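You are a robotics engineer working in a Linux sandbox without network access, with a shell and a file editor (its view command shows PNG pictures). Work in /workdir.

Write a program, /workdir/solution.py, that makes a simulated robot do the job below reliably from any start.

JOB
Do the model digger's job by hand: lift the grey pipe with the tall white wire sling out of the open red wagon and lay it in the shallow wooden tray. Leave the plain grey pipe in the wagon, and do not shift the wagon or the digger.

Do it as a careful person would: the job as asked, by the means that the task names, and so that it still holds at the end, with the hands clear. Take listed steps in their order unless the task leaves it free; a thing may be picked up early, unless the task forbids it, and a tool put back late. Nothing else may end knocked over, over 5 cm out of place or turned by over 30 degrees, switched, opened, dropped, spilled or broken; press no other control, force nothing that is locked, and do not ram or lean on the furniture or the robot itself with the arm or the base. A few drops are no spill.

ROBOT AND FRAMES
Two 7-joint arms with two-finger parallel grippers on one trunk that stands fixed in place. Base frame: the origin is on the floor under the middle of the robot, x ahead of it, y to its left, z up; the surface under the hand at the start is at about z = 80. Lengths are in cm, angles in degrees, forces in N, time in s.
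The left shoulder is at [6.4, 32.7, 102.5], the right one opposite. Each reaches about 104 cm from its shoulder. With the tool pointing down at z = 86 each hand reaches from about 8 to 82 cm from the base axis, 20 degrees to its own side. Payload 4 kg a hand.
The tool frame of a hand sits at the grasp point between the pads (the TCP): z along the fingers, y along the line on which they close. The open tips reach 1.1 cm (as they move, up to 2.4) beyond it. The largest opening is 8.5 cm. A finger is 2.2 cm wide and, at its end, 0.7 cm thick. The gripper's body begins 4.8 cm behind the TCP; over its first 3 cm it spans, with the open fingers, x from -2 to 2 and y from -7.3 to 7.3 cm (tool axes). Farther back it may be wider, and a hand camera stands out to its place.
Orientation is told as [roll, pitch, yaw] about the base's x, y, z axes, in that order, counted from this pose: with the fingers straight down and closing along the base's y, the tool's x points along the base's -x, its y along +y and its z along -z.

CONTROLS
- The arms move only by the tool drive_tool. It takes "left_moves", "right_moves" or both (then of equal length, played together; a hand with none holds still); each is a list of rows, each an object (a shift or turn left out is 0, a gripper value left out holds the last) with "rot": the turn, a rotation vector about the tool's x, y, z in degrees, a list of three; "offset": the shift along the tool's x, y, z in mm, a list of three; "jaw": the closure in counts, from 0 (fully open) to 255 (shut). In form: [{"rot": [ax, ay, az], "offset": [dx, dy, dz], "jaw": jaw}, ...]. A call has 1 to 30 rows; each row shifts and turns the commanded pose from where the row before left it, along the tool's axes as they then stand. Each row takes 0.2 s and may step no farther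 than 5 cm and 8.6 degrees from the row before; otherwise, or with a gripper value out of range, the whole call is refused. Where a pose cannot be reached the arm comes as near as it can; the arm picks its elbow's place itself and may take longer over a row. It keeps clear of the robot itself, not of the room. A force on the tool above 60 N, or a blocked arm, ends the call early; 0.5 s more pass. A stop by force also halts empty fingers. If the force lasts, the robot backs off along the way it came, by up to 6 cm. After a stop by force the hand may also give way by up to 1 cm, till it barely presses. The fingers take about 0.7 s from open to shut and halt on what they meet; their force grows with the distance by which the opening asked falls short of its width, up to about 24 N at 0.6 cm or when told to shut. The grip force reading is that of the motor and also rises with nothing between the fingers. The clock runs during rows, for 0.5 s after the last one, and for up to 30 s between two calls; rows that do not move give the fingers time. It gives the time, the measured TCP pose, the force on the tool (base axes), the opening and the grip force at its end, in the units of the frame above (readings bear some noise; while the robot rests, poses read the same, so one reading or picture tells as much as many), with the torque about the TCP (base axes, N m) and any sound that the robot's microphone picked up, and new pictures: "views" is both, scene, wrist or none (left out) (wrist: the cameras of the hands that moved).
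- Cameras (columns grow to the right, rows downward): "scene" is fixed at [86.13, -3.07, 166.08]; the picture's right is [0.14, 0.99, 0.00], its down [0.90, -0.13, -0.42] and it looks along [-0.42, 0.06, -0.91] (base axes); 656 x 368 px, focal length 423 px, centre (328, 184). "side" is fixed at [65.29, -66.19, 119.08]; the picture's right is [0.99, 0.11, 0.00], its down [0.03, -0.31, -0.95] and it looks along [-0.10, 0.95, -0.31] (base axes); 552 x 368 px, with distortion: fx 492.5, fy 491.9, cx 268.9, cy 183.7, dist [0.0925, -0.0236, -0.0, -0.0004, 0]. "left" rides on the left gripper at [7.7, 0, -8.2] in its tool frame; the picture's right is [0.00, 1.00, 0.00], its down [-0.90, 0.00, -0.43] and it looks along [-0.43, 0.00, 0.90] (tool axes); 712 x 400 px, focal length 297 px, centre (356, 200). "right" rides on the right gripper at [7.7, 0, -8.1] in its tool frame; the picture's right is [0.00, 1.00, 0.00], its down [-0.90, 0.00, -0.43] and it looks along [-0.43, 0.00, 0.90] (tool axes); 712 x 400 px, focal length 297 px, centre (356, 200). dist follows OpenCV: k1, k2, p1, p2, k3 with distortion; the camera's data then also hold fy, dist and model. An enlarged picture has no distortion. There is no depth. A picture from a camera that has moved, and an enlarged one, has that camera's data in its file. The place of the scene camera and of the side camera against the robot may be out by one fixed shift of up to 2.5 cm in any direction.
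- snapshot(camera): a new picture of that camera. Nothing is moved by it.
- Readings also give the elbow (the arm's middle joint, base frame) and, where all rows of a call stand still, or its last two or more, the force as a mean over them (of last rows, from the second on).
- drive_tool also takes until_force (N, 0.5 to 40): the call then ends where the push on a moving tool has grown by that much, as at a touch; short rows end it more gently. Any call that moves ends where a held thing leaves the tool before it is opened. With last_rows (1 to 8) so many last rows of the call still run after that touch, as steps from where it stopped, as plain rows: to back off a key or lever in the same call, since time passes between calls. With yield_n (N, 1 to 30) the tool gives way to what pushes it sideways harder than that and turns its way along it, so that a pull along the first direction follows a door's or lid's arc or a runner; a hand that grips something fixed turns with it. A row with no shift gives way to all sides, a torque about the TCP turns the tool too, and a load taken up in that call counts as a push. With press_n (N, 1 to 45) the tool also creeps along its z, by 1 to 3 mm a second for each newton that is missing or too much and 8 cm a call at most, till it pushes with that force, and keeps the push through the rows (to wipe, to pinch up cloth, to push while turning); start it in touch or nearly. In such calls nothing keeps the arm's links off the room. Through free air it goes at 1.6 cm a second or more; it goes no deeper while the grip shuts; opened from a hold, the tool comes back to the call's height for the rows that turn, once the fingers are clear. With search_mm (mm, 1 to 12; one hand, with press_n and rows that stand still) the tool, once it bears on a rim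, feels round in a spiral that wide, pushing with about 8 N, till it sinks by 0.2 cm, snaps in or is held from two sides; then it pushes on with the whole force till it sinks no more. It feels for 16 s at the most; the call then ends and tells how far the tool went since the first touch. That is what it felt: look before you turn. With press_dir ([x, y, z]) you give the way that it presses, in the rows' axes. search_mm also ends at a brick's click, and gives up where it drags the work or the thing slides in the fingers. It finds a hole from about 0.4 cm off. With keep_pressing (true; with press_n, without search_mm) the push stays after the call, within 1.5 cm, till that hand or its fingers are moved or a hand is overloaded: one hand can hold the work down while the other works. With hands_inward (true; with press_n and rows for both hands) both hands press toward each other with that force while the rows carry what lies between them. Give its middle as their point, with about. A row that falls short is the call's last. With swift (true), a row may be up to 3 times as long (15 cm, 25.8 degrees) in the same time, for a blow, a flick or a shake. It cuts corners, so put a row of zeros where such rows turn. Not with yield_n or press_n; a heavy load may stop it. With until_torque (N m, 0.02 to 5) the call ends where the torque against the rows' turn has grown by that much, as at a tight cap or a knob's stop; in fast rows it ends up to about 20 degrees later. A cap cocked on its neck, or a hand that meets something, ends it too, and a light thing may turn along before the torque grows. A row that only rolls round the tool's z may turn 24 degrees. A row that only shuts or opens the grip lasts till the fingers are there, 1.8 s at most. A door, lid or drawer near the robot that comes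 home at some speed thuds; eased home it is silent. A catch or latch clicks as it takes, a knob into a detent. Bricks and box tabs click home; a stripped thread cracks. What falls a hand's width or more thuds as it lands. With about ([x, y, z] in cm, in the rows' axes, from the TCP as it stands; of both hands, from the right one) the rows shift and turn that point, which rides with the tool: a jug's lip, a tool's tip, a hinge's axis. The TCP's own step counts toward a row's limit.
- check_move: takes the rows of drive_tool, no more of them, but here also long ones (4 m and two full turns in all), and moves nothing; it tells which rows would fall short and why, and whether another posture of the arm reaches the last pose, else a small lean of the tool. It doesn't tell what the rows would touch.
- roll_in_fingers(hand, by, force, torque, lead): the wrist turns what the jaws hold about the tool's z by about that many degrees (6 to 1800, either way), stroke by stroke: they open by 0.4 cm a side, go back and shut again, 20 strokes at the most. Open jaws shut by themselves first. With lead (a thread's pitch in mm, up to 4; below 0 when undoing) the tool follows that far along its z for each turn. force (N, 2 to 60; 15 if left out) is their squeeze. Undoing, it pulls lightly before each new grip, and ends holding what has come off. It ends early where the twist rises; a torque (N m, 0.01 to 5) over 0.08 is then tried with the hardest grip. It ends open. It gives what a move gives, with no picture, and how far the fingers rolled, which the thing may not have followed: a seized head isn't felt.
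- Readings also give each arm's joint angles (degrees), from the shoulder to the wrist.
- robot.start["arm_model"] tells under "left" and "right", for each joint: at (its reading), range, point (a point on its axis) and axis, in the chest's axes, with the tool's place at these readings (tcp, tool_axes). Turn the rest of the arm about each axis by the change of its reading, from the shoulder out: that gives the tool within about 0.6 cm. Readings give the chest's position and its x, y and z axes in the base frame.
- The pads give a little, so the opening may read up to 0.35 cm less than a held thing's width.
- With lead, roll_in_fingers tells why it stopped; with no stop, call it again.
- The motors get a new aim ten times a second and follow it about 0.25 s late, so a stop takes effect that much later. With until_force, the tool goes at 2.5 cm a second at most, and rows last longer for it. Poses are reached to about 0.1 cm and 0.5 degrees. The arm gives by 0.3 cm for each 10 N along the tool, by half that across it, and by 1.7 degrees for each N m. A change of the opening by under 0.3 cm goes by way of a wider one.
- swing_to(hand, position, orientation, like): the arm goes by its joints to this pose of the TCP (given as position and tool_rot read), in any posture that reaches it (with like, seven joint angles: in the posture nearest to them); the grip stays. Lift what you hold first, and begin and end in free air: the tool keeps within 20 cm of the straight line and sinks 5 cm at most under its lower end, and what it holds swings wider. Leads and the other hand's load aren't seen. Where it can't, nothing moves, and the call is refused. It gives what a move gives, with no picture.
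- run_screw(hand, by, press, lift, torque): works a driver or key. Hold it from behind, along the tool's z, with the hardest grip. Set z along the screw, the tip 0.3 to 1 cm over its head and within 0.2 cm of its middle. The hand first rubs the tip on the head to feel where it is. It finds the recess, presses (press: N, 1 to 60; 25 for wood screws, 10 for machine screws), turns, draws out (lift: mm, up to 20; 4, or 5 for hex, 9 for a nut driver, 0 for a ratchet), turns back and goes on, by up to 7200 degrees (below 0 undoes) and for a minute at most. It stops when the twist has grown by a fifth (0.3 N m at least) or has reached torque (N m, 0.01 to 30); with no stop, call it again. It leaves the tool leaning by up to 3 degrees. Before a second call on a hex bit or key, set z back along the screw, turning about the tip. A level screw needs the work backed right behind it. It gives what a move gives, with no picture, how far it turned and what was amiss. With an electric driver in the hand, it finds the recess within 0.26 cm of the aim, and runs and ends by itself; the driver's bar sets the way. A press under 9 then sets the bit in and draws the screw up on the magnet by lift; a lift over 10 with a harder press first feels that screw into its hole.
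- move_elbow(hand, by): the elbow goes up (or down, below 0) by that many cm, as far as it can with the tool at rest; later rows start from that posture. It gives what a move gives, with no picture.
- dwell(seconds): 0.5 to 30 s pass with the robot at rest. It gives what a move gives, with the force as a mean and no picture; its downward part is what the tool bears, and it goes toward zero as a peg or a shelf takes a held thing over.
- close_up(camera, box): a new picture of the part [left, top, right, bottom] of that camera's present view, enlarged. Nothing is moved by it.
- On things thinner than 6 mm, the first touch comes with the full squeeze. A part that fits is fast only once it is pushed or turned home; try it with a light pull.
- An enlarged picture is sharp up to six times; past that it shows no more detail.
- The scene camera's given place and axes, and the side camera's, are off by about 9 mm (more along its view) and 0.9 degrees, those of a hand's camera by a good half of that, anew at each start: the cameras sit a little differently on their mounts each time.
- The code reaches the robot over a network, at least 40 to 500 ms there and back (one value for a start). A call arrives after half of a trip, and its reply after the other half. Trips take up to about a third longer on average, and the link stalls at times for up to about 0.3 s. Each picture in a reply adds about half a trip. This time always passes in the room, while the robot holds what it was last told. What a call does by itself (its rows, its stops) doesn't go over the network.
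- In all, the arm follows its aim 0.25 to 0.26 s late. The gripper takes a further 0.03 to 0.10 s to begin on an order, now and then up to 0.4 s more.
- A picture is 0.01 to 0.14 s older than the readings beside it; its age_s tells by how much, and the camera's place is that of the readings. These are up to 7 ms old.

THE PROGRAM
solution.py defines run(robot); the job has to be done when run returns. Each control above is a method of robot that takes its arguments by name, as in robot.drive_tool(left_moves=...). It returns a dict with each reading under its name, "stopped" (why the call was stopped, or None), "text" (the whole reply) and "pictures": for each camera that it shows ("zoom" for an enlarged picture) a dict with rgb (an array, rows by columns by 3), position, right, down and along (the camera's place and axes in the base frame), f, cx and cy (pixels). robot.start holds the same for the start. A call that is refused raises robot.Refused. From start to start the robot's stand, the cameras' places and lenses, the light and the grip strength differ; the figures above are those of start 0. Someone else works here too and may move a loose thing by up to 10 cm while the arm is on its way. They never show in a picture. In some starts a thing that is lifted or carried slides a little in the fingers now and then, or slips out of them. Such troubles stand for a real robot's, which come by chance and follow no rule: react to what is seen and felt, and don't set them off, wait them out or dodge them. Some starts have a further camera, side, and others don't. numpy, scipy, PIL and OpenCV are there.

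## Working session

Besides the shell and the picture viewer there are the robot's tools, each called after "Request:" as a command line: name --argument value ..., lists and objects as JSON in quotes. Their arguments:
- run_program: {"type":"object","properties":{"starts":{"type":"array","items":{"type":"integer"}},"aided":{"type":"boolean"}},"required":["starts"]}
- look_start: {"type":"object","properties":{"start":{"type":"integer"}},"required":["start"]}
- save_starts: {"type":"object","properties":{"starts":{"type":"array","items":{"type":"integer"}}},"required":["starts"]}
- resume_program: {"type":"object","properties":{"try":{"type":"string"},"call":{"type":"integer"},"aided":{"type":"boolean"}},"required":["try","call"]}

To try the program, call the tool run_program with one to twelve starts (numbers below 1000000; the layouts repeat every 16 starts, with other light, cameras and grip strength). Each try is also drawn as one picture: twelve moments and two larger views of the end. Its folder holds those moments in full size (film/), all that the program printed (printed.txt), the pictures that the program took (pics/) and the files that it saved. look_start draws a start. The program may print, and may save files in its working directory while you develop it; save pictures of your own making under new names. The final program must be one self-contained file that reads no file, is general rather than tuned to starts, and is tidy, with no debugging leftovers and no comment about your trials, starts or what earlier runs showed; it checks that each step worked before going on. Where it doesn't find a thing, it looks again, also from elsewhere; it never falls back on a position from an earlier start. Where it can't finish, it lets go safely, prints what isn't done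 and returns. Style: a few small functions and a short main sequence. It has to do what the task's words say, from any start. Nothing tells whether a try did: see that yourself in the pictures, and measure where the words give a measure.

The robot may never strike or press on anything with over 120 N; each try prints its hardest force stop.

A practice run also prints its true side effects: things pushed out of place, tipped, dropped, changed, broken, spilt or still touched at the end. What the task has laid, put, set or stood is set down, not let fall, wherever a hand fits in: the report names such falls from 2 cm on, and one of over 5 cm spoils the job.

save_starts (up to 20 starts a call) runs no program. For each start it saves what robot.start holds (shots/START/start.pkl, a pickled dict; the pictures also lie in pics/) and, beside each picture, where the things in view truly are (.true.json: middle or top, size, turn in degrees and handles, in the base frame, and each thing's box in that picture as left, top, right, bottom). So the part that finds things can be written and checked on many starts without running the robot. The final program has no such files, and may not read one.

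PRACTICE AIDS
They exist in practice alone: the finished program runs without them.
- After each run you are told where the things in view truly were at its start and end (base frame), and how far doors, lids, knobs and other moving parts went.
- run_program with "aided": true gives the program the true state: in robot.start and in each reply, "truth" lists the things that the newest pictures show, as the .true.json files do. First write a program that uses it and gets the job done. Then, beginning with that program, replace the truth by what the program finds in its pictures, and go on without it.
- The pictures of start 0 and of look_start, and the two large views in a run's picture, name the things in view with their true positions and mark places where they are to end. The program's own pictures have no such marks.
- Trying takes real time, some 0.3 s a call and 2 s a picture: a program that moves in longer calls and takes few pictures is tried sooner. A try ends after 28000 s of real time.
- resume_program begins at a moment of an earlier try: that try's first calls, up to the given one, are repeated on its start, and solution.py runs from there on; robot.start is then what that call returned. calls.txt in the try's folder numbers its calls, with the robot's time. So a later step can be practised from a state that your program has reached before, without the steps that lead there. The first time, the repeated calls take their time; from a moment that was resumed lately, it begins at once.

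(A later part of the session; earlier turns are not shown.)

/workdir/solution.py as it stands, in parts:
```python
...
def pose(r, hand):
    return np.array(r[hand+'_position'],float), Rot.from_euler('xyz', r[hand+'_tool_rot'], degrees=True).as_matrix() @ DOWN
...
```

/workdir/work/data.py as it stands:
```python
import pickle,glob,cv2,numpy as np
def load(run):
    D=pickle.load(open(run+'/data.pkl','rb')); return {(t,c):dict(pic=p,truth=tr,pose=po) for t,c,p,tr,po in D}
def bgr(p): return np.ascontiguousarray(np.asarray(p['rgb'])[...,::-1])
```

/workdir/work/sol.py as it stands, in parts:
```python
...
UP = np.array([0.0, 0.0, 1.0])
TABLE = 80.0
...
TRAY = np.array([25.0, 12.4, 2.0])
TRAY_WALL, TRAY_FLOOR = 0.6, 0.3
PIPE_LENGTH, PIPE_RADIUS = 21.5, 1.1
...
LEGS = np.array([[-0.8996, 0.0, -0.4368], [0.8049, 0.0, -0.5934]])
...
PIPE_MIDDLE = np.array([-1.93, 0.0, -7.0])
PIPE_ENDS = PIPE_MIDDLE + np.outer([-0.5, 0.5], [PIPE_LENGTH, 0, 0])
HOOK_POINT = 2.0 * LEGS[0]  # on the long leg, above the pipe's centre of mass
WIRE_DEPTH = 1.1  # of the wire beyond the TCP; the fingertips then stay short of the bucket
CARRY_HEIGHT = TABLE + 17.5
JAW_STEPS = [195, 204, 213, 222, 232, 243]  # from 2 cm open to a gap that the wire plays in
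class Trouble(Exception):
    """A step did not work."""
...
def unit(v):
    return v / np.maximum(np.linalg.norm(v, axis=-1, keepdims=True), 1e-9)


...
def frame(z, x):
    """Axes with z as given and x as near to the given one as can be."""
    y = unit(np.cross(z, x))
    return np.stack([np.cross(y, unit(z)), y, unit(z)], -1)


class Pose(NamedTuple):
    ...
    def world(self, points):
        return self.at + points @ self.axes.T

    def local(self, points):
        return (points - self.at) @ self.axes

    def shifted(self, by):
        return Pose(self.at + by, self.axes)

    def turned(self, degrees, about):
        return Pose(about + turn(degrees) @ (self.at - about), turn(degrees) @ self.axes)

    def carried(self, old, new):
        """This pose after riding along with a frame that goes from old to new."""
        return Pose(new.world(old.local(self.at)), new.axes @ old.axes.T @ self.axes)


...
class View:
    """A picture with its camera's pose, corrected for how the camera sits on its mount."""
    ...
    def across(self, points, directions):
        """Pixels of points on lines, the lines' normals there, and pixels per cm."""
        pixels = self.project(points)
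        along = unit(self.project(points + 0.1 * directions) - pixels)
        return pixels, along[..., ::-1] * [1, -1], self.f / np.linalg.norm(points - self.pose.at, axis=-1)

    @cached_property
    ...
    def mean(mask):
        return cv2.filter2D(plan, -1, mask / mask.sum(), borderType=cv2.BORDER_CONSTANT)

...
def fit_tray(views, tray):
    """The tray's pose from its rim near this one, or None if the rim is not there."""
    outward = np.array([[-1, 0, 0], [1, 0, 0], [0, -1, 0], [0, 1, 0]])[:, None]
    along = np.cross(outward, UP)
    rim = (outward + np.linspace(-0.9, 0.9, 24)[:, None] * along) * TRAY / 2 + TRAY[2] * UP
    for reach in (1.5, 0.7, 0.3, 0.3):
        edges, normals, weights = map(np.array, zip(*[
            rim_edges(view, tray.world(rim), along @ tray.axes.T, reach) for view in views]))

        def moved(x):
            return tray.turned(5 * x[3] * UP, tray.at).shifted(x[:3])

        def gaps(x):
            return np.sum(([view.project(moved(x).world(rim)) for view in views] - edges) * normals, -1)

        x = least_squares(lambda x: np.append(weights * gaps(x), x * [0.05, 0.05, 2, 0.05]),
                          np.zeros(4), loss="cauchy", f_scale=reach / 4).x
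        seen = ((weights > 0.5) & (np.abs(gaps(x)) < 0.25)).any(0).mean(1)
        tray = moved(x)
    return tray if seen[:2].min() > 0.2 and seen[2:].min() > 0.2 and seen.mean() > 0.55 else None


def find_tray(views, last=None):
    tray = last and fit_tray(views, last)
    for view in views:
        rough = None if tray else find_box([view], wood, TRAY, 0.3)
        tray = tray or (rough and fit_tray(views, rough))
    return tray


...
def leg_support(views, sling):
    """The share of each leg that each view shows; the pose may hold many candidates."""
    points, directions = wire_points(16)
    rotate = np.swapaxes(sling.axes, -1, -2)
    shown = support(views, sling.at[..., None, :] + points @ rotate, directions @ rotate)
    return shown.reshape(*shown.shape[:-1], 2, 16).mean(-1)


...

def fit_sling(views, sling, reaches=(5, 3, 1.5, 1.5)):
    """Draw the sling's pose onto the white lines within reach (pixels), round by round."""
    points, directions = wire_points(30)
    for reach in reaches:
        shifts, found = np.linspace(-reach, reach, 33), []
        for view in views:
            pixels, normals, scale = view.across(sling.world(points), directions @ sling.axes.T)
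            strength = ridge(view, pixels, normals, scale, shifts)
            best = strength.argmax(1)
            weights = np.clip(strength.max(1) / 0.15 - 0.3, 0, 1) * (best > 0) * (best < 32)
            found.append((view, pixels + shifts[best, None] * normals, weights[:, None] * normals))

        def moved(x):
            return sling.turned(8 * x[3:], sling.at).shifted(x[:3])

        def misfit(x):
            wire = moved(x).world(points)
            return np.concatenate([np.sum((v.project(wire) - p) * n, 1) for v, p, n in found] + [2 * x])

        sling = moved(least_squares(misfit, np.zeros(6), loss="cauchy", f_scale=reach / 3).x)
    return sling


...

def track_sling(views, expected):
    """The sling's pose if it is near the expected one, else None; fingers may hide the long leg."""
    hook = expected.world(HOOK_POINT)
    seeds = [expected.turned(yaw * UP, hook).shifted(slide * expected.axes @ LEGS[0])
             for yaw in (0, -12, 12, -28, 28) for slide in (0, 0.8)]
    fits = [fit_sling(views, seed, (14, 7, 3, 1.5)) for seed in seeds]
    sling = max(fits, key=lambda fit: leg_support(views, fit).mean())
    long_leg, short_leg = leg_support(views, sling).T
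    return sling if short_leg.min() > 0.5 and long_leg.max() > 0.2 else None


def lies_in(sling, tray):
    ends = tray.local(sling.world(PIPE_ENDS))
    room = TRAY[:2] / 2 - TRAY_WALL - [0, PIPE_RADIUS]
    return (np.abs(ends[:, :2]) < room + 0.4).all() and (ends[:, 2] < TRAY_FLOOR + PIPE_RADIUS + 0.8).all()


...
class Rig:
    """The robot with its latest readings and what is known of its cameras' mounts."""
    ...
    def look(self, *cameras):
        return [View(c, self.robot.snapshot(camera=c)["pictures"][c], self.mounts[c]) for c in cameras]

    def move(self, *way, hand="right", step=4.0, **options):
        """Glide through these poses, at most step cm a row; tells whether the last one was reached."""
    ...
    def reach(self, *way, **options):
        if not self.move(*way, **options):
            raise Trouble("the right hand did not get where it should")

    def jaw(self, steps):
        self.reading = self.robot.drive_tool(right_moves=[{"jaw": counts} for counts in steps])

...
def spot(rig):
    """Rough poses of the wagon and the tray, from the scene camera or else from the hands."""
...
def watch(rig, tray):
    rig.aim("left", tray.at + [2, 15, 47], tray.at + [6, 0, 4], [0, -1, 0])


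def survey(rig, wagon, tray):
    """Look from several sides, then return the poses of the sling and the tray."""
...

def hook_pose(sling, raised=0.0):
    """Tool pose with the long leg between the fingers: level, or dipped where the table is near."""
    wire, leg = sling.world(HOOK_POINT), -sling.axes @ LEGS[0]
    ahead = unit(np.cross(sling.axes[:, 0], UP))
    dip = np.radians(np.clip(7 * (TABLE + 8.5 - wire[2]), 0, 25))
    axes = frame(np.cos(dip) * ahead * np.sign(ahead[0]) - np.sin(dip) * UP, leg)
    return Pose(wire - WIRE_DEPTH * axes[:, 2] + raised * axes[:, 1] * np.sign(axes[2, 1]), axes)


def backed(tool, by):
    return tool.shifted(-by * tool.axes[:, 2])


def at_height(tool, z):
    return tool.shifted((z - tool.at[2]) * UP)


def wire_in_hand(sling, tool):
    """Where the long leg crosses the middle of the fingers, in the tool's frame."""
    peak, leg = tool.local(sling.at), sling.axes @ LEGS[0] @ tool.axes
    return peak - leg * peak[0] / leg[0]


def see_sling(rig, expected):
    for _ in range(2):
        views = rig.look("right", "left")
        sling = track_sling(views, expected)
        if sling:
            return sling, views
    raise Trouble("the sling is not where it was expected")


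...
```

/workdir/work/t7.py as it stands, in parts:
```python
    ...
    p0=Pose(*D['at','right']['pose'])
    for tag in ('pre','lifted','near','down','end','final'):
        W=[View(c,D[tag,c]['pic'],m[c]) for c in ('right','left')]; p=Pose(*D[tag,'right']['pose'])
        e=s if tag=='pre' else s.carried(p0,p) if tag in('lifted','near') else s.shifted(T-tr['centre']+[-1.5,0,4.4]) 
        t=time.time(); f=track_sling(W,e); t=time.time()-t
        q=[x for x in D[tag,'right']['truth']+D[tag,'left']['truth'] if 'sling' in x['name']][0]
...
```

```bash
cd /workdir && python - <<'EOF'
s=open('work/sol.py').read()
def rep(a,b):
    global s
    assert s.count(a)==1,(s.count(a),a)
    s=s.replace(a,b)
rep('''        return pixels, along[..., ::-1] * [1, -1], self.f / np.linalg.norm(points - self.pose.at, axis=-1)
''','''        distance = np.maximum(np.linalg.norm(points - self.pose.at, axis=-1), 1)
        return pixels, along[..., ::-1] * [1, -1], self.f / distance
''')
rep("return tray if seen[:2].min() > 0.2 and seen[2:].min() > 0.2 and seen.mean() > 0.55 else None","return tray if np.sort(seen)[1] > 0.3 and seen.mean() > 0.5 else None")
rep('''def fit_sling(views, sling, reaches=(5, 3, 1.5, 1.5)):''','''def plumb(sling):
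    """The sling as it would hang: turned about its peak till its plane is upright."""
    pipe = sling.axes[:, 0]
    return Pose(sling.at, frame(UP - pipe * pipe[2], pipe))


def fit_sling(views, sling, reaches=(5, 3, 1.5, 1.5), hanging=False):''')
rep('''            return sling.turned(8 * x[3:], sling.at).shifted(x[:3])
''','''            pose = sling.turned(8 * x[3:], sling.at).shifted(x[:3])
            return plumb(pose) if hanging else pose
''')
a=s.index('def track_sling'); b=s.index('def lies_in')
s=s[:a]+'''def track_sling(views, expected, hanging):
    """The sling's pose if the first view, from close by, shows it near the expected one; else None."""
    seeds = [expected.turned(yaw * UP, expected.world(HOOK_POINT)).shifted(slide * expected.axes @ LEGS[0])
             for yaw in (0, -12, 12, -28, 28) for slide in (0, 0.8)]
    fits = [fit_sling(views, seed, (14, 7, 3, 1.5), hanging) for seed in seeds]
    sling = max(fits, key=lambda fit: leg_support(views, fit).mean(1) @ [2, 1])
    long_leg, short_leg = leg_support(views, sling).T
    return sling if short_leg[0] > 0.6 and long_leg.max() > 0.2 else None


'''+s[b:]
a=s.index('def see_sling')
s=s[:a]+'''def see_sling(rig, expected, hanging=False):
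    for _ in range(3):
        views = rig.look("right", "left")
        sling = track_sling(views, plumb(expected) if hanging else expected, hanging)
        if sling:
            return sling, views
    raise Trouble("the sling is not where it was expected")


def see_hanging(rig, expected):
    sling, views = see_sling(rig, expected, hanging=True)
    _, off_middle, depth = wire_in_hand(sling, rig.tool())
    if abs(off_middle) > 0.8 or depth > 3:
        raise Trouble("the sling is not on the finger")
    return sling, views


def see_tray(rig, views, last):
    """The tray's pose, or None; where it has hardly moved, the last pose stands."""
    tray = find_tray(views, last)
    for shift in ((8, 0, 0), (0, -8, 4), (-8, 8, 0)):
        if not tray:
            watch(rig, last.shifted(np.array(shift)))
            tray = find_tray(rig.look("left") + views[:1], last)
    if tray and np.abs(tray.world(PIPE_ENDS) - last.world(PIPE_ENDS)).max() < 0.5:
        return last
    return tray


def hook(rig, sling):
    """Bring the wire between the fingers and close them round it."""
    if sling.axes[2, 2] < 0.6:
        raise Trouble("the sling lies too flat for a finger to go through it")
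    rig.jaw(JAW_STEPS[:1])
    rig.reach(at_height(backed(hook_pose(sling), 9), CARRY_HEIGHT))
    for _ in range(3):
        rig.reach(backed(hook_pose(sling, 0.3), 5), step=2.0)
        before, (sling, _) = sling, see_sling(rig, sling)
        if np.linalg.norm(sling.at - before.at) < 0.5:
            break
    rig.reach(hook_pose(sling, 0.3), step=0.5, until_force=6)
    rig.reach(hook_pose(sling, 0.3), step=0.5)
    sling, _ = see_sling(rig, sling)
    _, off_middle, depth = wire_in_hand(sling, rig.tool())
    if abs(off_middle) > 0.7 or abs(depth - WIRE_DEPTH) > 0.6:
        raise Trouble("the wire is not between the fingers")
    rig.jaw(JAW_STEPS[1:])
    return sling


def lift(rig, sling):
    """Rise clear of the plain pipe, then draw back over it and from under the bucket."""
    tool = rig.tool()
    way = [backed(tool, back).shifted(rise * UP) for back, rise in ((-0.15, 0.5), (-0.1, 1.6), (0.35, 2.7), (2, 4))]
    rig.move(*way, at_height(backed(hook_pose(plumb(at_height(sling, CARRY_HEIGHT))), 4), CARRY_HEIGHT), step=0.5)
    return see_hanging(rig, sling.carried(tool, rig.tool()))[0]


def laying_pose(sling, tool, tray):
    """Tool pose, at its present height, that hangs the pipe along the middle of the tray."""
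    pipe = tray.axes.T @ sling.axes[:, 0]
    yaw, middle = -np.degrees(np.arctan(pipe[1] / pipe[0])), sling.world(PIPE_MIDDLE)
    return tool.turned(yaw * UP, middle).shifted((tray.at - middle) * [1, 1, 0])


def carry(rig, sling, tray):
    """Hang the pipe just above the tray, following the tray if it has been moved."""
    for _ in range(6):
        tool = rig.tool()
        above = laying_pose(sling, tool, tray)
        clearance = sling.world(PIPE_ENDS)[:, 2].min() - PIPE_RADIUS - tray.at[2] - TRAY[2]
        if np.linalg.norm(above.at - tool.at) > 3:
            rig.move(at_height(tool, CARRY_HEIGHT), at_height(above, CARRY_HEIGHT), step=1.3)
        rig.move(above.shifted((1.5 - clearance) * UP), step=0.6)
        sling, views = see_hanging(rig, sling.carried(tool, rig.tool()))
        tray = see_tray(rig, views, tray) or tray
        ends = tray.local(sling.world(PIPE_ENDS))
        if abs(ends[:, 0].mean()) < 0.6 and np.abs(ends[:, 1]).max() < 2:
            break
    return sling, tray


def lay(rig, sling, tray):
    """Lower the pipe onto the tray's floor, then open till the wire is free of both fingers."""
    tool = laying_pose(sling, rig.tool(), tray)
    sling = sling.carried(rig.tool(), tool)
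    drop = sling.world(PIPE_MIDDLE)[2] - PIPE_RADIUS - TRAY_FLOOR - tray.at[2]
    wire = tool.world(wire_in_hand(sling, tool))
    tool = tool.turned(dip_at(wire[2] - drop) * unit(np.cross(UP, tool.axes[:, 2])), wire)
    rig.move(tool.shifted((0.4 - drop) * UP), step=0.25, until_force=5)
    rig.jaw(JAW_STEPS[-2::-1])
    rig.move(rig.tool().shifted(-0.5 * UP), step=0.25, until_force=5)
    sling = sling.shifted(-drop * UP)
    for _ in range(4):
        sling, _ = see_sling(rig, sling)
        tool = rig.tool()
        off_middle = wire_in_hand(sling, tool)[1]
        if abs(off_middle) < 0.45:
            return sling
        rig.move(tool.shifted(off_middle * tool.axes[:, 1]), step=0.25, until_force=5)
    raise Trouble("the wire does not come free of the fingers")


def withdraw(rig):
    """Draw the open fingers straight out of the sling, then rise."""
    rig.jaw(JAW_STEPS[:1])
    rig.move(backed(rig.tool(), 5), step=0.5, until_force=5)
    tool = backed(rig.tool(), 3)
    rig.move(tool, at_height(tool, CARRY_HEIGHT), step=2.0)


def transfer(rig, sling, tray):
    """One go at the job; returns the sling's and the tray's poses as seen with the hand clear."""
    try:
        sling = hook(rig, sling)
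        sling = lift(rig, sling)
        sling, tray = carry(rig, sling, tray)
        sling = lay(rig, sling, tray)
    finally:
        withdraw(rig)
    sling, views = see_sling(rig, sling)
    tray = see_tray(rig, views, tray)
    if not tray:
        raise Trouble("the tray is not to be seen")
    return sling, tray


def run(robot):
    rig = Rig(robot)
    try:
        wagon, tray = spot(rig)
        sling, tray = survey(rig, wagon, tray)
        for _ in range(4):
            try:
                sling, tray = transfer(rig, sling, tray)
            except Trouble as trouble:
                print(f"Looking again: {trouble}.")
                sling, tray = survey(rig, wagon, tray)
            if lies_in(sling, tray):
                print("Done: the slung pipe lies in the tray.")
                return
        print("Not done: the slung pipe does not lie in the tray.")
    except (Trouble, robot.Refused) as trouble:
        print(f"Not done: the slung pipe is not known to lie in the tray, as {trouble}.")
'''
rep('''def hook_pose(sling, raised=0.0):
    """Tool pose with the long leg between the fingers: level, or dipped where the table is near."""''','''def dip_at(height):
    """How far the fingers must point down at this height for the knuckles to clear the tray's rim."""
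    return np.clip(7 * (TABLE + 8.5 - height), 0, 25)


def hook_pose(sling, raised=0.0):
    """Tool pose with the long leg between the fingers, which lie level so that it cannot slide off."""''')
rep("dip = np.radians(np.clip(7 * (TABLE + 8.5 - wire[2]), 0, 25))","dip = np.radians(dip_at(wire[2]))")
open('work/sol.py','w').write(s)
t=open('work/t7.py').read().replace("f=track_sling(W,e)","h=tag in('lifted','near'); f=track_sling(W,plumb(e) if h else e,h)").replace("('pre','lifted','near','down','end','final')","('lifted','near')")
t+='''
    fp=[]
    for tag in ('pre','end','final'):   # false positives: sling expected on the finger but it is not there
        W=[View(c,D[tag,c]['pic'],m[c]) for c in ('right','left')]; p=Pose(*D[tag,'right']['pose'])
        f=track_sling(W,plumb(s.carried(p0,p)),True); fp.append(None if f is None else (wire_in_hand(f,p)[1:],leg_support(W,f).ravel()))
    print('     fp',fp)
'''
open('work/t7.py','w').write(t)
EOF
cat > work/dev.py <<'EOF'


# ---- dev logging
_LOG=open('log.txt','a')
np.set_printoptions(precision=2,suppress=True,linewidth=200)
def _log(*a): print(*a,file=_LOG,flush=True)
def _f(x):
    if isinstance(x,Pose): return f"{x.at}{Rotation.from_matrix(x.axes).as_euler('xyz',degrees=True).round(1)}"
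    if isinstance(x,tuple): return ' '.join(_f(y) for y in x)
    if isinstance(x,list): return ''
    return str(x)
_RIG=[None]; _TR=[]
def _wrap(name,extra=None):
    f=globals()[name]
    def g(*a,**k):
        try: r=f(*a,**k)
        except Trouble as e: _log(name,'TROUBLE',e); raise
        _log(name,_f(r),extra(r,*a) if extra else ''); return r
    globals()[name]=g
def _truth():
    out=[]
    for t in _TR[-2:]:
        out+= [(x['centre'],x['yaw']+180,x['tilt']) for x in t if 'sling' in x['name']]
    return out or ''
for _n in ('spot','calibrate','survey','see_tray','lies_in'): _wrap(_n)
_wrap('see_sling',lambda r,rig,*a:f"t={rig.reading['t']} mid{r[0].world(np.array([-1.93,0,-4.02]))} wire{wire_in_hand(r[0],rig.tool())[1:]} pk {rig.tool().local(r[0].at)[0]:.2f} sup{leg_support(r[1],r[0]).ravel()} {_truth()}")
_move=Rig.move
def _m(self,*way,hand='right',**k):
    r=_move(self,*way,hand=hand,**k)
    if not r: _log('MOVE SHORT',hand,way[-1].at,self.tool(hand).at-way[-1].at,self.reading['stopped'])
    return r
Rig.move=_m
def _look(self,*cameras):
    out=[]
    for c in cameras:
        r=self.robot.snapshot(camera=c); _TR.append(r.get('truth') or []); out.append(View(c,r['pictures'][c],self.mounts[c]))
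    return out
Rig.look=_look
EOF
python work/t7.py; cat work/sol.py work/dev.py > solution.py
```

```text
_start12 [0.14 1.88 4.06] [ 1.9 -0.1 89.9] 0.96 0.72 [-0.05 -0.03  0.02] 90.1 8.0 2.3 0.5
     lifted [-0.   -0.01  0.13] [ 0.  -0.7 88.3] 90.0 1 [0.52 0.87 0.22 1.  ] [-0.05  0.99] None 0.4
     near [-0.07 -0.08  0.18] [ 0.  -1.5 93.2] 92.0 3 [0.64 0.84 0.56 1.  ] [0.07 0.93] (array([0.01, 0.29, 0.01]), np.False_) 0.4
     fp [None, None, None]
_start13 [0.19 2.   3.99] [ 1.7 -0.1 89.8] 0.97 0.00 [-0.06  0.09  0.01] 89.9 5.4 3.6 0.5
     lifted [0.08 0.06 0.06] [ 0.  -0.5 87.7] 89.0 2 [0.75 0.97 0.29 1.  ] [-0.17  1.2 ] None 0.4
     near [ 0.16 -0.24 -0.12] [-0. -1. 86.] 87.0 7 [0.53 0.83 0.57 0.9 ] [-0.1   1.55] (array([ 0.04,  0.43, -0.07]), np.False_) 0.4
     fp [None, None, None]
_start15 [0.07 1.98 4.04] [ 1.5 -0.2 90.2] 0.96 0.65 [-0.13  0.08  0.04] 90.0 7.7 2.5 0.5
     lifted [-0.3   0.04  0.11] [ 0.  -1.9 88.3] 88.0 5 [0.75 0.85 0.26 1.  ] [-0.02  1.04] None 0.5
     near [ 0.59 -0.13 -0.15] [ 0.   2.6 88.3] 94.0 6 [0.38 0.92 0.6  1.  ] [-0.18  1.31] (array([-0.11,  0.51, -0.02]), np.False_) 0.4
     fp [None, None, None]
3_start7 [0.17 1.99 3.99] [ 1.8 -0.1 89.9] 0.97 0.75 [0.   0.08 0.01] 90.1 4.9 3.6 0.5
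     lifted [-0.03  0.11  0.01] [ 0.  -1.1 90. ] 90.0 2 [0.64 0.99 0.29 1.  ] [-0.14  1.05] None 0.4
     near [0.01 0.09 0.04] [-0.  -1.8 88.1] 88.0 2 [0.52 0.95 0.65 1.  ] [-0.05  1.07] (array([-0.  ,  0.38, -0.03]), np.False_) 0.4
     fp [None, None, None]
3_start3 [0.1  1.97 4.06] [ 1.9  0.  89.9] 0.98 0.64 [-0.1   0.03  0.06] 90.0 7.0 3.0 0.5
     lifted [-1.37  0.69  0.33] [ 0.  -1.7 85.8] 87.0 7 [0.6  0.96 0.15 0.61] [-0.13 -0.08] None 0.4
     near [-0.31  0.1   0.12] [ 0.  -2.4 89.6] 88.0 6 [0.64 0.78 0.63 1.  ] [0.02 1.  ] (array([-0.01,  0.3 , -0.06]), np.False_) 0.4
     fp [None, None, None]
_start20 [0.23 1.85 4.04] [ 1.7 -0.1 89.7] 0.96 0.59 [ 0.07 -0.02  0.05] 90.0 4.4 3.0 0.4
     lifted [ 0.11 -0.29  0.03] [ 0.   0.1 86.7] 88.0 3 [0.58 0.96 0.2  0.99] [-0.04  1.33] None 0.4
     near [ 0.56 -0.14  0.19] [ 0.  -2.8 91.2] 94.0 7 [0.49 0.93 0.55 0.75] [0.2  1.14] None 0.4
     fp [None, (array([0.07, 1.22]), array([0.5 , 0.93, 0.17, 0.21], dtype=float32)), None]
```

```bash
cd /workdir && wc -l work/sol.py work/dev.py && sed -n 1,330p work/sol.py
```

```text
  655 work/sol.py
   38 work/dev.py
  693 total
"""Lift the pipe with the tall wire sling out of the red wagon and lay it in the wooden tray.

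The right hand serves as the digger's hook: its lower finger goes through the sling and carries
the pipe, while the upper finger closes over the wire as a keeper without squeezing it. The left
hand holds its camera over the tray. Lengths are in cm and angles in degrees.
"""
import itertools
from functools import cached_property
from typing import NamedTuple

import cv2
import numpy as np
from scipy import ndimage
from scipy.optimize import least_squares
from scipy.spatial.transform import Rotation, Slerp

UP = np.array([0.0, 0.0, 1.0])
TABLE = 80.0
WAGON = np.array([28.5, 9.5, 6.0])
TRAY = np.array([25.0, 12.4, 2.0])
TRAY_WALL, TRAY_FLOOR = 0.6, 0.3
PIPE_LENGTH, PIPE_RADIUS = 21.5, 1.1

# The sling's frame: origin at its peak, x along the pipe toward the short leg, z away from the pipe.
LEGS = np.array([[-0.8996, 0.0, -0.4368], [0.8049, 0.0, -0.5934]])
LEG_LENGTHS = np.array([11.8, 9.2])
PIPE_MIDDLE = np.array([-1.93, 0.0, -7.0])
PIPE_ENDS = PIPE_MIDDLE + np.outer([-0.5, 0.5], [PIPE_LENGTH, 0, 0])
HOOK_POINT = 2.0 * LEGS[0]  # on the long leg, above the pipe's centre of mass

WIRE_DEPTH = 1.1  # of the wire beyond the TCP; the fingertips then stay short of the bucket
CARRY_HEIGHT = TABLE + 17.5
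JAW_STEPS = [195, 204, 213, 222, 232, 243]  # from 2 cm open to a gap that the wire plays in


class Trouble(Exception):
    """A step did not work."""


# ---------------------------------------------------------------- geometry

def unit(v):
    return v / np.maximum(np.linalg.norm(v, axis=-1, keepdims=True), 1e-9)


def turn(degrees):
    return Rotation.from_rotvec(degrees, degrees=True).as_matrix()


def frame(z, x):
    """Axes with z as given and x as near to the given one as can be."""
    y = unit(np.cross(z, x))
    return np.stack([np.cross(y, unit(z)), y, unit(z)], -1)


class Pose(NamedTuple):
    at: np.ndarray
    axes: np.ndarray

    def world(self, points):
        return self.at + points @ self.axes.T

    def local(self, points):
        return (points - self.at) @ self.axes

    def shifted(self, by):
        return Pose(self.at + by, self.axes)

    def turned(self, degrees, about):
        return Pose(about + turn(degrees) @ (self.at - about), turn(degrees) @ self.axes)

    def carried(self, old, new):
        """This pose after riding along with a frame that goes from old to new."""
        return Pose(new.world(old.local(self.at)), new.axes @ old.axes.T @ self.axes)


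def ground_grid(step, z, x=(25, 115), y=(-50, 50)):
    return np.stack(np.broadcast_arrays(np.arange(*x, step)[:, None], np.arange(*y, step), z), -1)


def sample(image, pixels):
    return ndimage.map_coordinates(image, [pixels[..., 1], pixels[..., 0]], order=1)


# ---------------------------------------------------------------- pictures

class View:
    """A picture with its camera's pose, corrected for how the camera sits on its mount."""

    def __init__(self, camera, picture, mount=(0,) * 6):
        self.camera, self.rgb = camera, np.ascontiguousarray(picture["rgb"], np.uint8)
        self.f, self.centre = picture["f"], np.array([picture["cx"], picture["cy"]]) - 0.5
        self.nominal = Pose(np.array(picture["position"]),
                            np.column_stack([picture[k] for k in ("right", "down", "along")]))
        self.correct(np.array(mount))

    def correct(self, mount):
        self.pose = Pose(self.nominal.world(mount[:3]), self.nominal.axes @ turn(mount[3:]))

    def project(self, points):
        local = self.pose.local(points)
        return self.centre + self.f * local[..., :2] / np.maximum(local[..., 2:], 0.5)

    def rays(self, pixels):
        flat = (pixels - self.centre) / self.f
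        return unit(np.concatenate([flat, np.ones_like(flat[..., :1])], -1) @ self.pose.axes.T)

    def across(self, points, directions):
        """Pixels of points on lines, the lines' normals there, and pixels per cm."""
        pixels = self.project(points)
        along = unit(self.project(points + 0.1 * directions) - pixels)
        distance = np.maximum(np.linalg.norm(points - self.pose.at, axis=-1), 1)
        return pixels, along[..., ::-1] * [1, -1], self.f / distance

    @cached_property
    def whiteness(self):
        return np.log1p(cv2.GaussianBlur(self.rgb.min(2).astype(np.float32), (0, 0), 0.7) / 50)

    @cached_property
    def colours(self):
        """The picture without its colour cast: the commonest tone is taken as grey."""
        rgb = cv2.GaussianBlur(self.rgb.astype(np.float32), (0, 0), 0.6) + 4
        tones = rgb[::4, ::4].reshape(-1, 3)
        tones = tones[tones.max(1) > 55]
        tones /= tones.mean(1, keepdims=True)
        grey = np.median(tones, 0)
        for radius in (0.3, 0.2, 0.1):
            off = np.linalg.norm(tones - grey, axis=1)
            grey = np.median(tones[off <= max(radius, np.percentile(off, 10))], 0)
        return rgb / grey

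    def tint(self, a, b):
        a, b = self.colours[..., a], self.colours[..., b]
        return (a - b) / (a + b + 8)


def features(view, grid):
    """SIFT features of the picture as laid flat on the grid: places there, pixels, descriptors."""
    pixels = view.project(grid).astype(np.float32)
    flat = cv2.remap(cv2.cvtColor(view.rgb, cv2.COLOR_RGB2GRAY), pixels, None, cv2.INTER_CUBIC)
    sift = cv2.SIFT_create(2500, contrastThreshold=0.015, enable_precise_upscale=True)
    keys, descriptors = sift.detectAndCompute(flat, cv2.erode(np.uint8(flat > 0), np.ones((15, 15))))
    places = np.array([key.pt for key in keys]).reshape(-1, 2)
    return places, np.stack([sample(pixels[..., k], places) for k in (0, 1)], -1), descriptors


def shared_features(views, wagon):
    """Pairs of views with the pixels at which both show the same things round the wagon."""
    grid = ground_grid(0.08, TABLE + 3, wagon.at[0] + [-22, 18], wagon.at[1] + [-32, 32])
    found = [(view, *features(view, grid)) for view in views]
    for (a, qa, pa, da), (b, qb, pb, db) in itertools.combinations(found, 2):
        if min(len(qa), len(qb)) > 20:
            near = np.uint8(np.abs(qa[:, None] - qb).max(-1) < 70)
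            best = [m[0] for m in cv2.BFMatcher().knnMatch(da, db, k=2, mask=near)
                    if len(m) == 2 and m[0].distance < 0.7 * m[1].distance]
            yield a, b, pa[[m.queryIdx for m in best]], pb[[m.trainIdx for m in best]]


def ray_gaps(a, b, pixels_a, pixels_b):
    """By how many pixels the rays of two views miss each other."""
    rays_a, rays_b, base = a.rays(pixels_a), b.rays(pixels_b), unit(b.pose.at - a.pose.at)
    na, nb = np.cross(base, rays_a), np.cross(base, rays_b)
    return a.f * np.sum(na * rays_b, 1) / np.sqrt(np.sum(na * na + nb * nb, 1) + 1e-9)


def calibrate(views, wagon):
    """How the hand cameras sit on their mounts: the errors at which all their views agree."""
    pairs = list(shared_features(views, wagon))

    def misfit(x):
        for view in views:
            view.correct(x[:6] if view.camera == "left" else x[6:])
        return np.concatenate([ray_gaps(*pair) for pair in pairs] + [0.5 * x])

    x = np.zeros(12)
    for scale in (6, 3, 1.5, 0.5):
        x = least_squares(misfit, x, loss="cauchy", f_scale=scale).x
    if np.sum(np.abs(misfit(x)) < 1) < 150:
        raise Trouble("the hand cameras' pictures do not fit together")
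    return {"left": x[:6], "right": x[6:]}


# ---------------------------------------------------------------- the wagon and the tray

def wood(view):
    warm, reddish = view.tint(0, 2), view.tint(0, 1)
    tests = [warm / 0.25, (0.62 - warm) / 0.1, (0.7 * warm - reddish) / 0.05, (reddish + 0.01) / 0.04]
    return np.clip(tests, 0, 1).prod(0)


def red(view):
    return np.clip((view.tint(0, 1) - 1.5 * np.maximum(view.tint(1, 2), 0) - 0.03) / 0.1, 0, 1)


def find_box(views, colour, size, least):
    """Rough pose of the box of this colour and size on the table (x along it, to the left)."""
    grid = ground_grid(0.5, TABLE + size[2] - 0.5)
    plan = np.max([sample(colour(view), view.project(grid)) for view in views], 0).astype(np.float32)
    around = ground_grid(0.5, 0, (-18, 18.1), (-18, 18.1))

    def mean(mask):
        return cv2.filter2D(plan, -1, mask / mask.sum(), borderType=cv2.BORDER_CONSTANT)

    best = None
    for yaw in range(0, 180, 5):
        local = (around @ turn(yaw * UP))[..., :2]
        beyond = np.concatenate([local, -local], -1) - np.tile(size[:2] / 2, 2)
        band = (beyond.max(-1) > 0.7) & (beyond.max(-1) < 3)
        sides = [mean(band & (beyond.argmax(-1) == side)) for side in range(4)]
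        score = mean(beyond.max(-1) < 0) - 0.7 * np.max(sides, 0)
        if score.max() > least:
            least = score.max()
            best = Pose(np.append(grid.reshape(-1, 3)[score.argmax(), :2], TABLE), turn(yaw * UP))
    return best


def rim_edges(view, points, directions, reach):
    """Near each rim point, the pixel where the wood ends, its normal in cm, and a weight."""
    pixels, normals, scale = view.across(points, directions)
    shifts = np.linspace(-reach, reach, 41) * scale[..., None]
    normal = normals[..., None, :]
    probes = pixels[..., None, :] + shifts[..., None] * normal
    warmth = view.colours[..., 0] - view.colours[..., 2]
    step = sum(sample(warmth, probes - k * normal) - sample(warmth, probes + k * normal) for k in (1, 2))
    step *= sample(view.colours[..., 1], probes + 5 * normal) > 29
    best = step.argmax(-1)
    weights = np.clip(step.max(-1) / 20 - 0.6, 0, 1) * (best > 0) * (best < 40)
    edges = pixels + np.take_along_axis(shifts, best[..., None], -1) * normals
    return edges, normals / scale[..., None], weights


def fit_tray(views, tray):
    """The tray's pose from its rim near this one, or None if the rim is not there."""
    outward = np.array([[-1, 0, 0], [1, 0, 0], [0, -1, 0], [0, 1, 0]])[:, None]
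    along = np.cross(outward, UP)
    rim = (outward + np.linspace(-0.9, 0.9, 24)[:, None] * along) * TRAY / 2 + TRAY[2] * UP
    for reach in (1.5, 0.7, 0.3, 0.3):
        edges, normals, weights = map(np.array, zip(*[
            rim_edges(view, tray.world(rim), along @ tray.axes.T, reach) for view in views]))

        def moved(x):
            return tray.turned(5 * x[3] * UP, tray.at).shifted(x[:3])

        def gaps(x):
            return np.sum(([view.project(moved(x).world(rim)) for view in views] - edges) * normals, -1)

        x = least_squares(lambda x: np.append(weights * gaps(x), x * [0.05, 0.05, 2, 0.05]),
                          np.zeros(4), loss="cauchy", f_scale=reach / 4).x
        seen = ((weights > 0.5) & (np.abs(gaps(x)) < 0.25)).any(0).mean(1)
        tray = moved(x)
    return tray if np.sort(seen)[1] > 0.3 and seen.mean() > 0.5 else None


def find_tray(views, last=None):
    tray = last and fit_tray(views, last)
    for view in views:
        rough = None if tray else find_box([view], wood, TRAY, 0.3)
        tray = tray or (rough and fit_tray(views, rough))
    return tray


# ---------------------------------------------------------------- the sling

def wire_points(count):
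    """Points along both legs in the sling's frame, and the wire's direction at each."""
    directions = np.repeat(LEGS, count, 0)
    return np.outer(LEG_LENGTHS, np.linspace(0.04, 1, count)).reshape(-1, 1) * directions, directions


def ridge(view, pixels, normals, scale, shifts):
    """How much whiter than both its sides a thin line is, for each shift along the normals."""
    probes = pixels[..., None, :] + shifts[:, None] * normals[..., None, :]
    aside = ((2.6 + 0.08 * scale)[..., None] * normals)[..., None, :]
    left, right = sample(view.whiteness, probes + aside), sample(view.whiteness, probes - aside)
    return (sample(view.whiteness, probes) - np.maximum(left, right)) * (np.minimum(left, right) > 0)


def support(views, points, directions):
    """For each view and point, from 0 to 1: whether a white line runs through it that way."""
    lines = [ridge(view, *view.across(points, directions), np.array([-1.2, 0, 1.2])) for view in views]
    return np.clip(np.max(lines, -1) / 0.2, 0, 1)


def leg_support(views, sling):
    """The share of each leg that each view shows; the pose may hold many candidates."""
    points, directions = wire_points(16)
    rotate = np.swapaxes(sling.axes, -1, -2)
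    shown = support(views, sling.at[..., None, :] + points @ rotate, directions @ rotate)
    return shown.reshape(*shown.shape[:-1], 2, 16).mean(-1)


def white_segments(view):
    """Rays through the ends of the picture's thin white straight lines."""
    ends = cv2.createLineSegmentDetector().detect(view.rgb.min(2))[0].reshape(-1, 2, 2).astype(float)
    ends = ends[np.linalg.norm(ends[:, 1] - ends[:, 0], axis=1) > 14]
    normals = unit(ends[:, 1:] - ends[:, :1])[..., ::-1] * [1, -1]
    pixels, shifts = np.linspace(ends[:, 0], ends[:, 1], 8, axis=1), np.arange(-3, 3.1, 0.5)
    strength = np.median(ridge(view, pixels, normals, np.array(10.0), shifts), axis=1)
    return view.rays((ends + shifts[strength.argmax(1), None, None] * normals)[strength.max(1) > 0.1])


def white_lines(views):
    """Middles and directions of the white lines in space that the views agree on best."""
    lines = []
    for (a, rays_a), (b, rays_b) in itertools.combinations([(v, white_segments(v)) for v in views], 2):
        planes = np.cross(rays_b[:, 0], rays_b[:, 1])
        slant = np.einsum("nkd,md->nmk", rays_a, planes) + 1e-12
        depth = np.clip((planes @ (b.pose.at - a.pose.at))[:, None] / slant, 0, 200)
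        ends = (a.pose.at + depth[..., None] * rays_a[:, None]).reshape(-1, 2, 3)
        length = np.linalg.norm(ends[:, 1] - ends[:, 0], axis=1)
        lines.append(ends[(np.abs(ends[..., 2] - TABLE - 10) < 10).all(1) & (length > 1.5) & (length < 14)])
    ends = np.concatenate(lines)
    directions = unit(ends[:, 1] - ends[:, 0])
    score = support(views, np.linspace(ends[:, 0], ends[:, 1], 8, axis=1), directions[:, None]).mean((0, 2))
    best = np.argsort(-score)[:400]
    return ends[best].mean(1), directions[best]


def sling_candidates(views):
    """Poses of all pairs of white lines that meet as the sling's legs do, over a level pipe."""
    middles, directions = white_lines(views)
    i, j = np.nonzero(np.abs(np.abs(directions @ directions.T) + LEGS[0] @ LEGS[1]) < 0.12)
    u, v, between = directions[i], directions[j], middles[j] - middles[i]
    cos, along_u, along_v = (np.sum(p * q, 1, keepdims=True) for p, q in ((u, v), (between, u), (between, v)))
    s, t = (along_u - cos * along_v) / (1 - cos ** 2), (cos * along_u - along_v) / (1 - cos ** 2)
    peak, miss = middles[i] + s * u, np.linalg.norm(s * u - t * v - between, axis=1)
    u, v = -np.sign(s) * u, -np.sign(t) * v
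    axes = frame(u + v, u) @ frame(LEGS.sum(0), LEGS[0]).T
    fits = ((miss < 0.6) & (np.sum(u * v, 1) < 0) & (np.abs(np.hstack([s, t])) < LEG_LENGTHS).all(1)
            & (np.abs(axes[:, 2, 0]) < 0.35) & ((peak + axes @ PIPE_MIDDLE)[:, 2] > TABLE))
```

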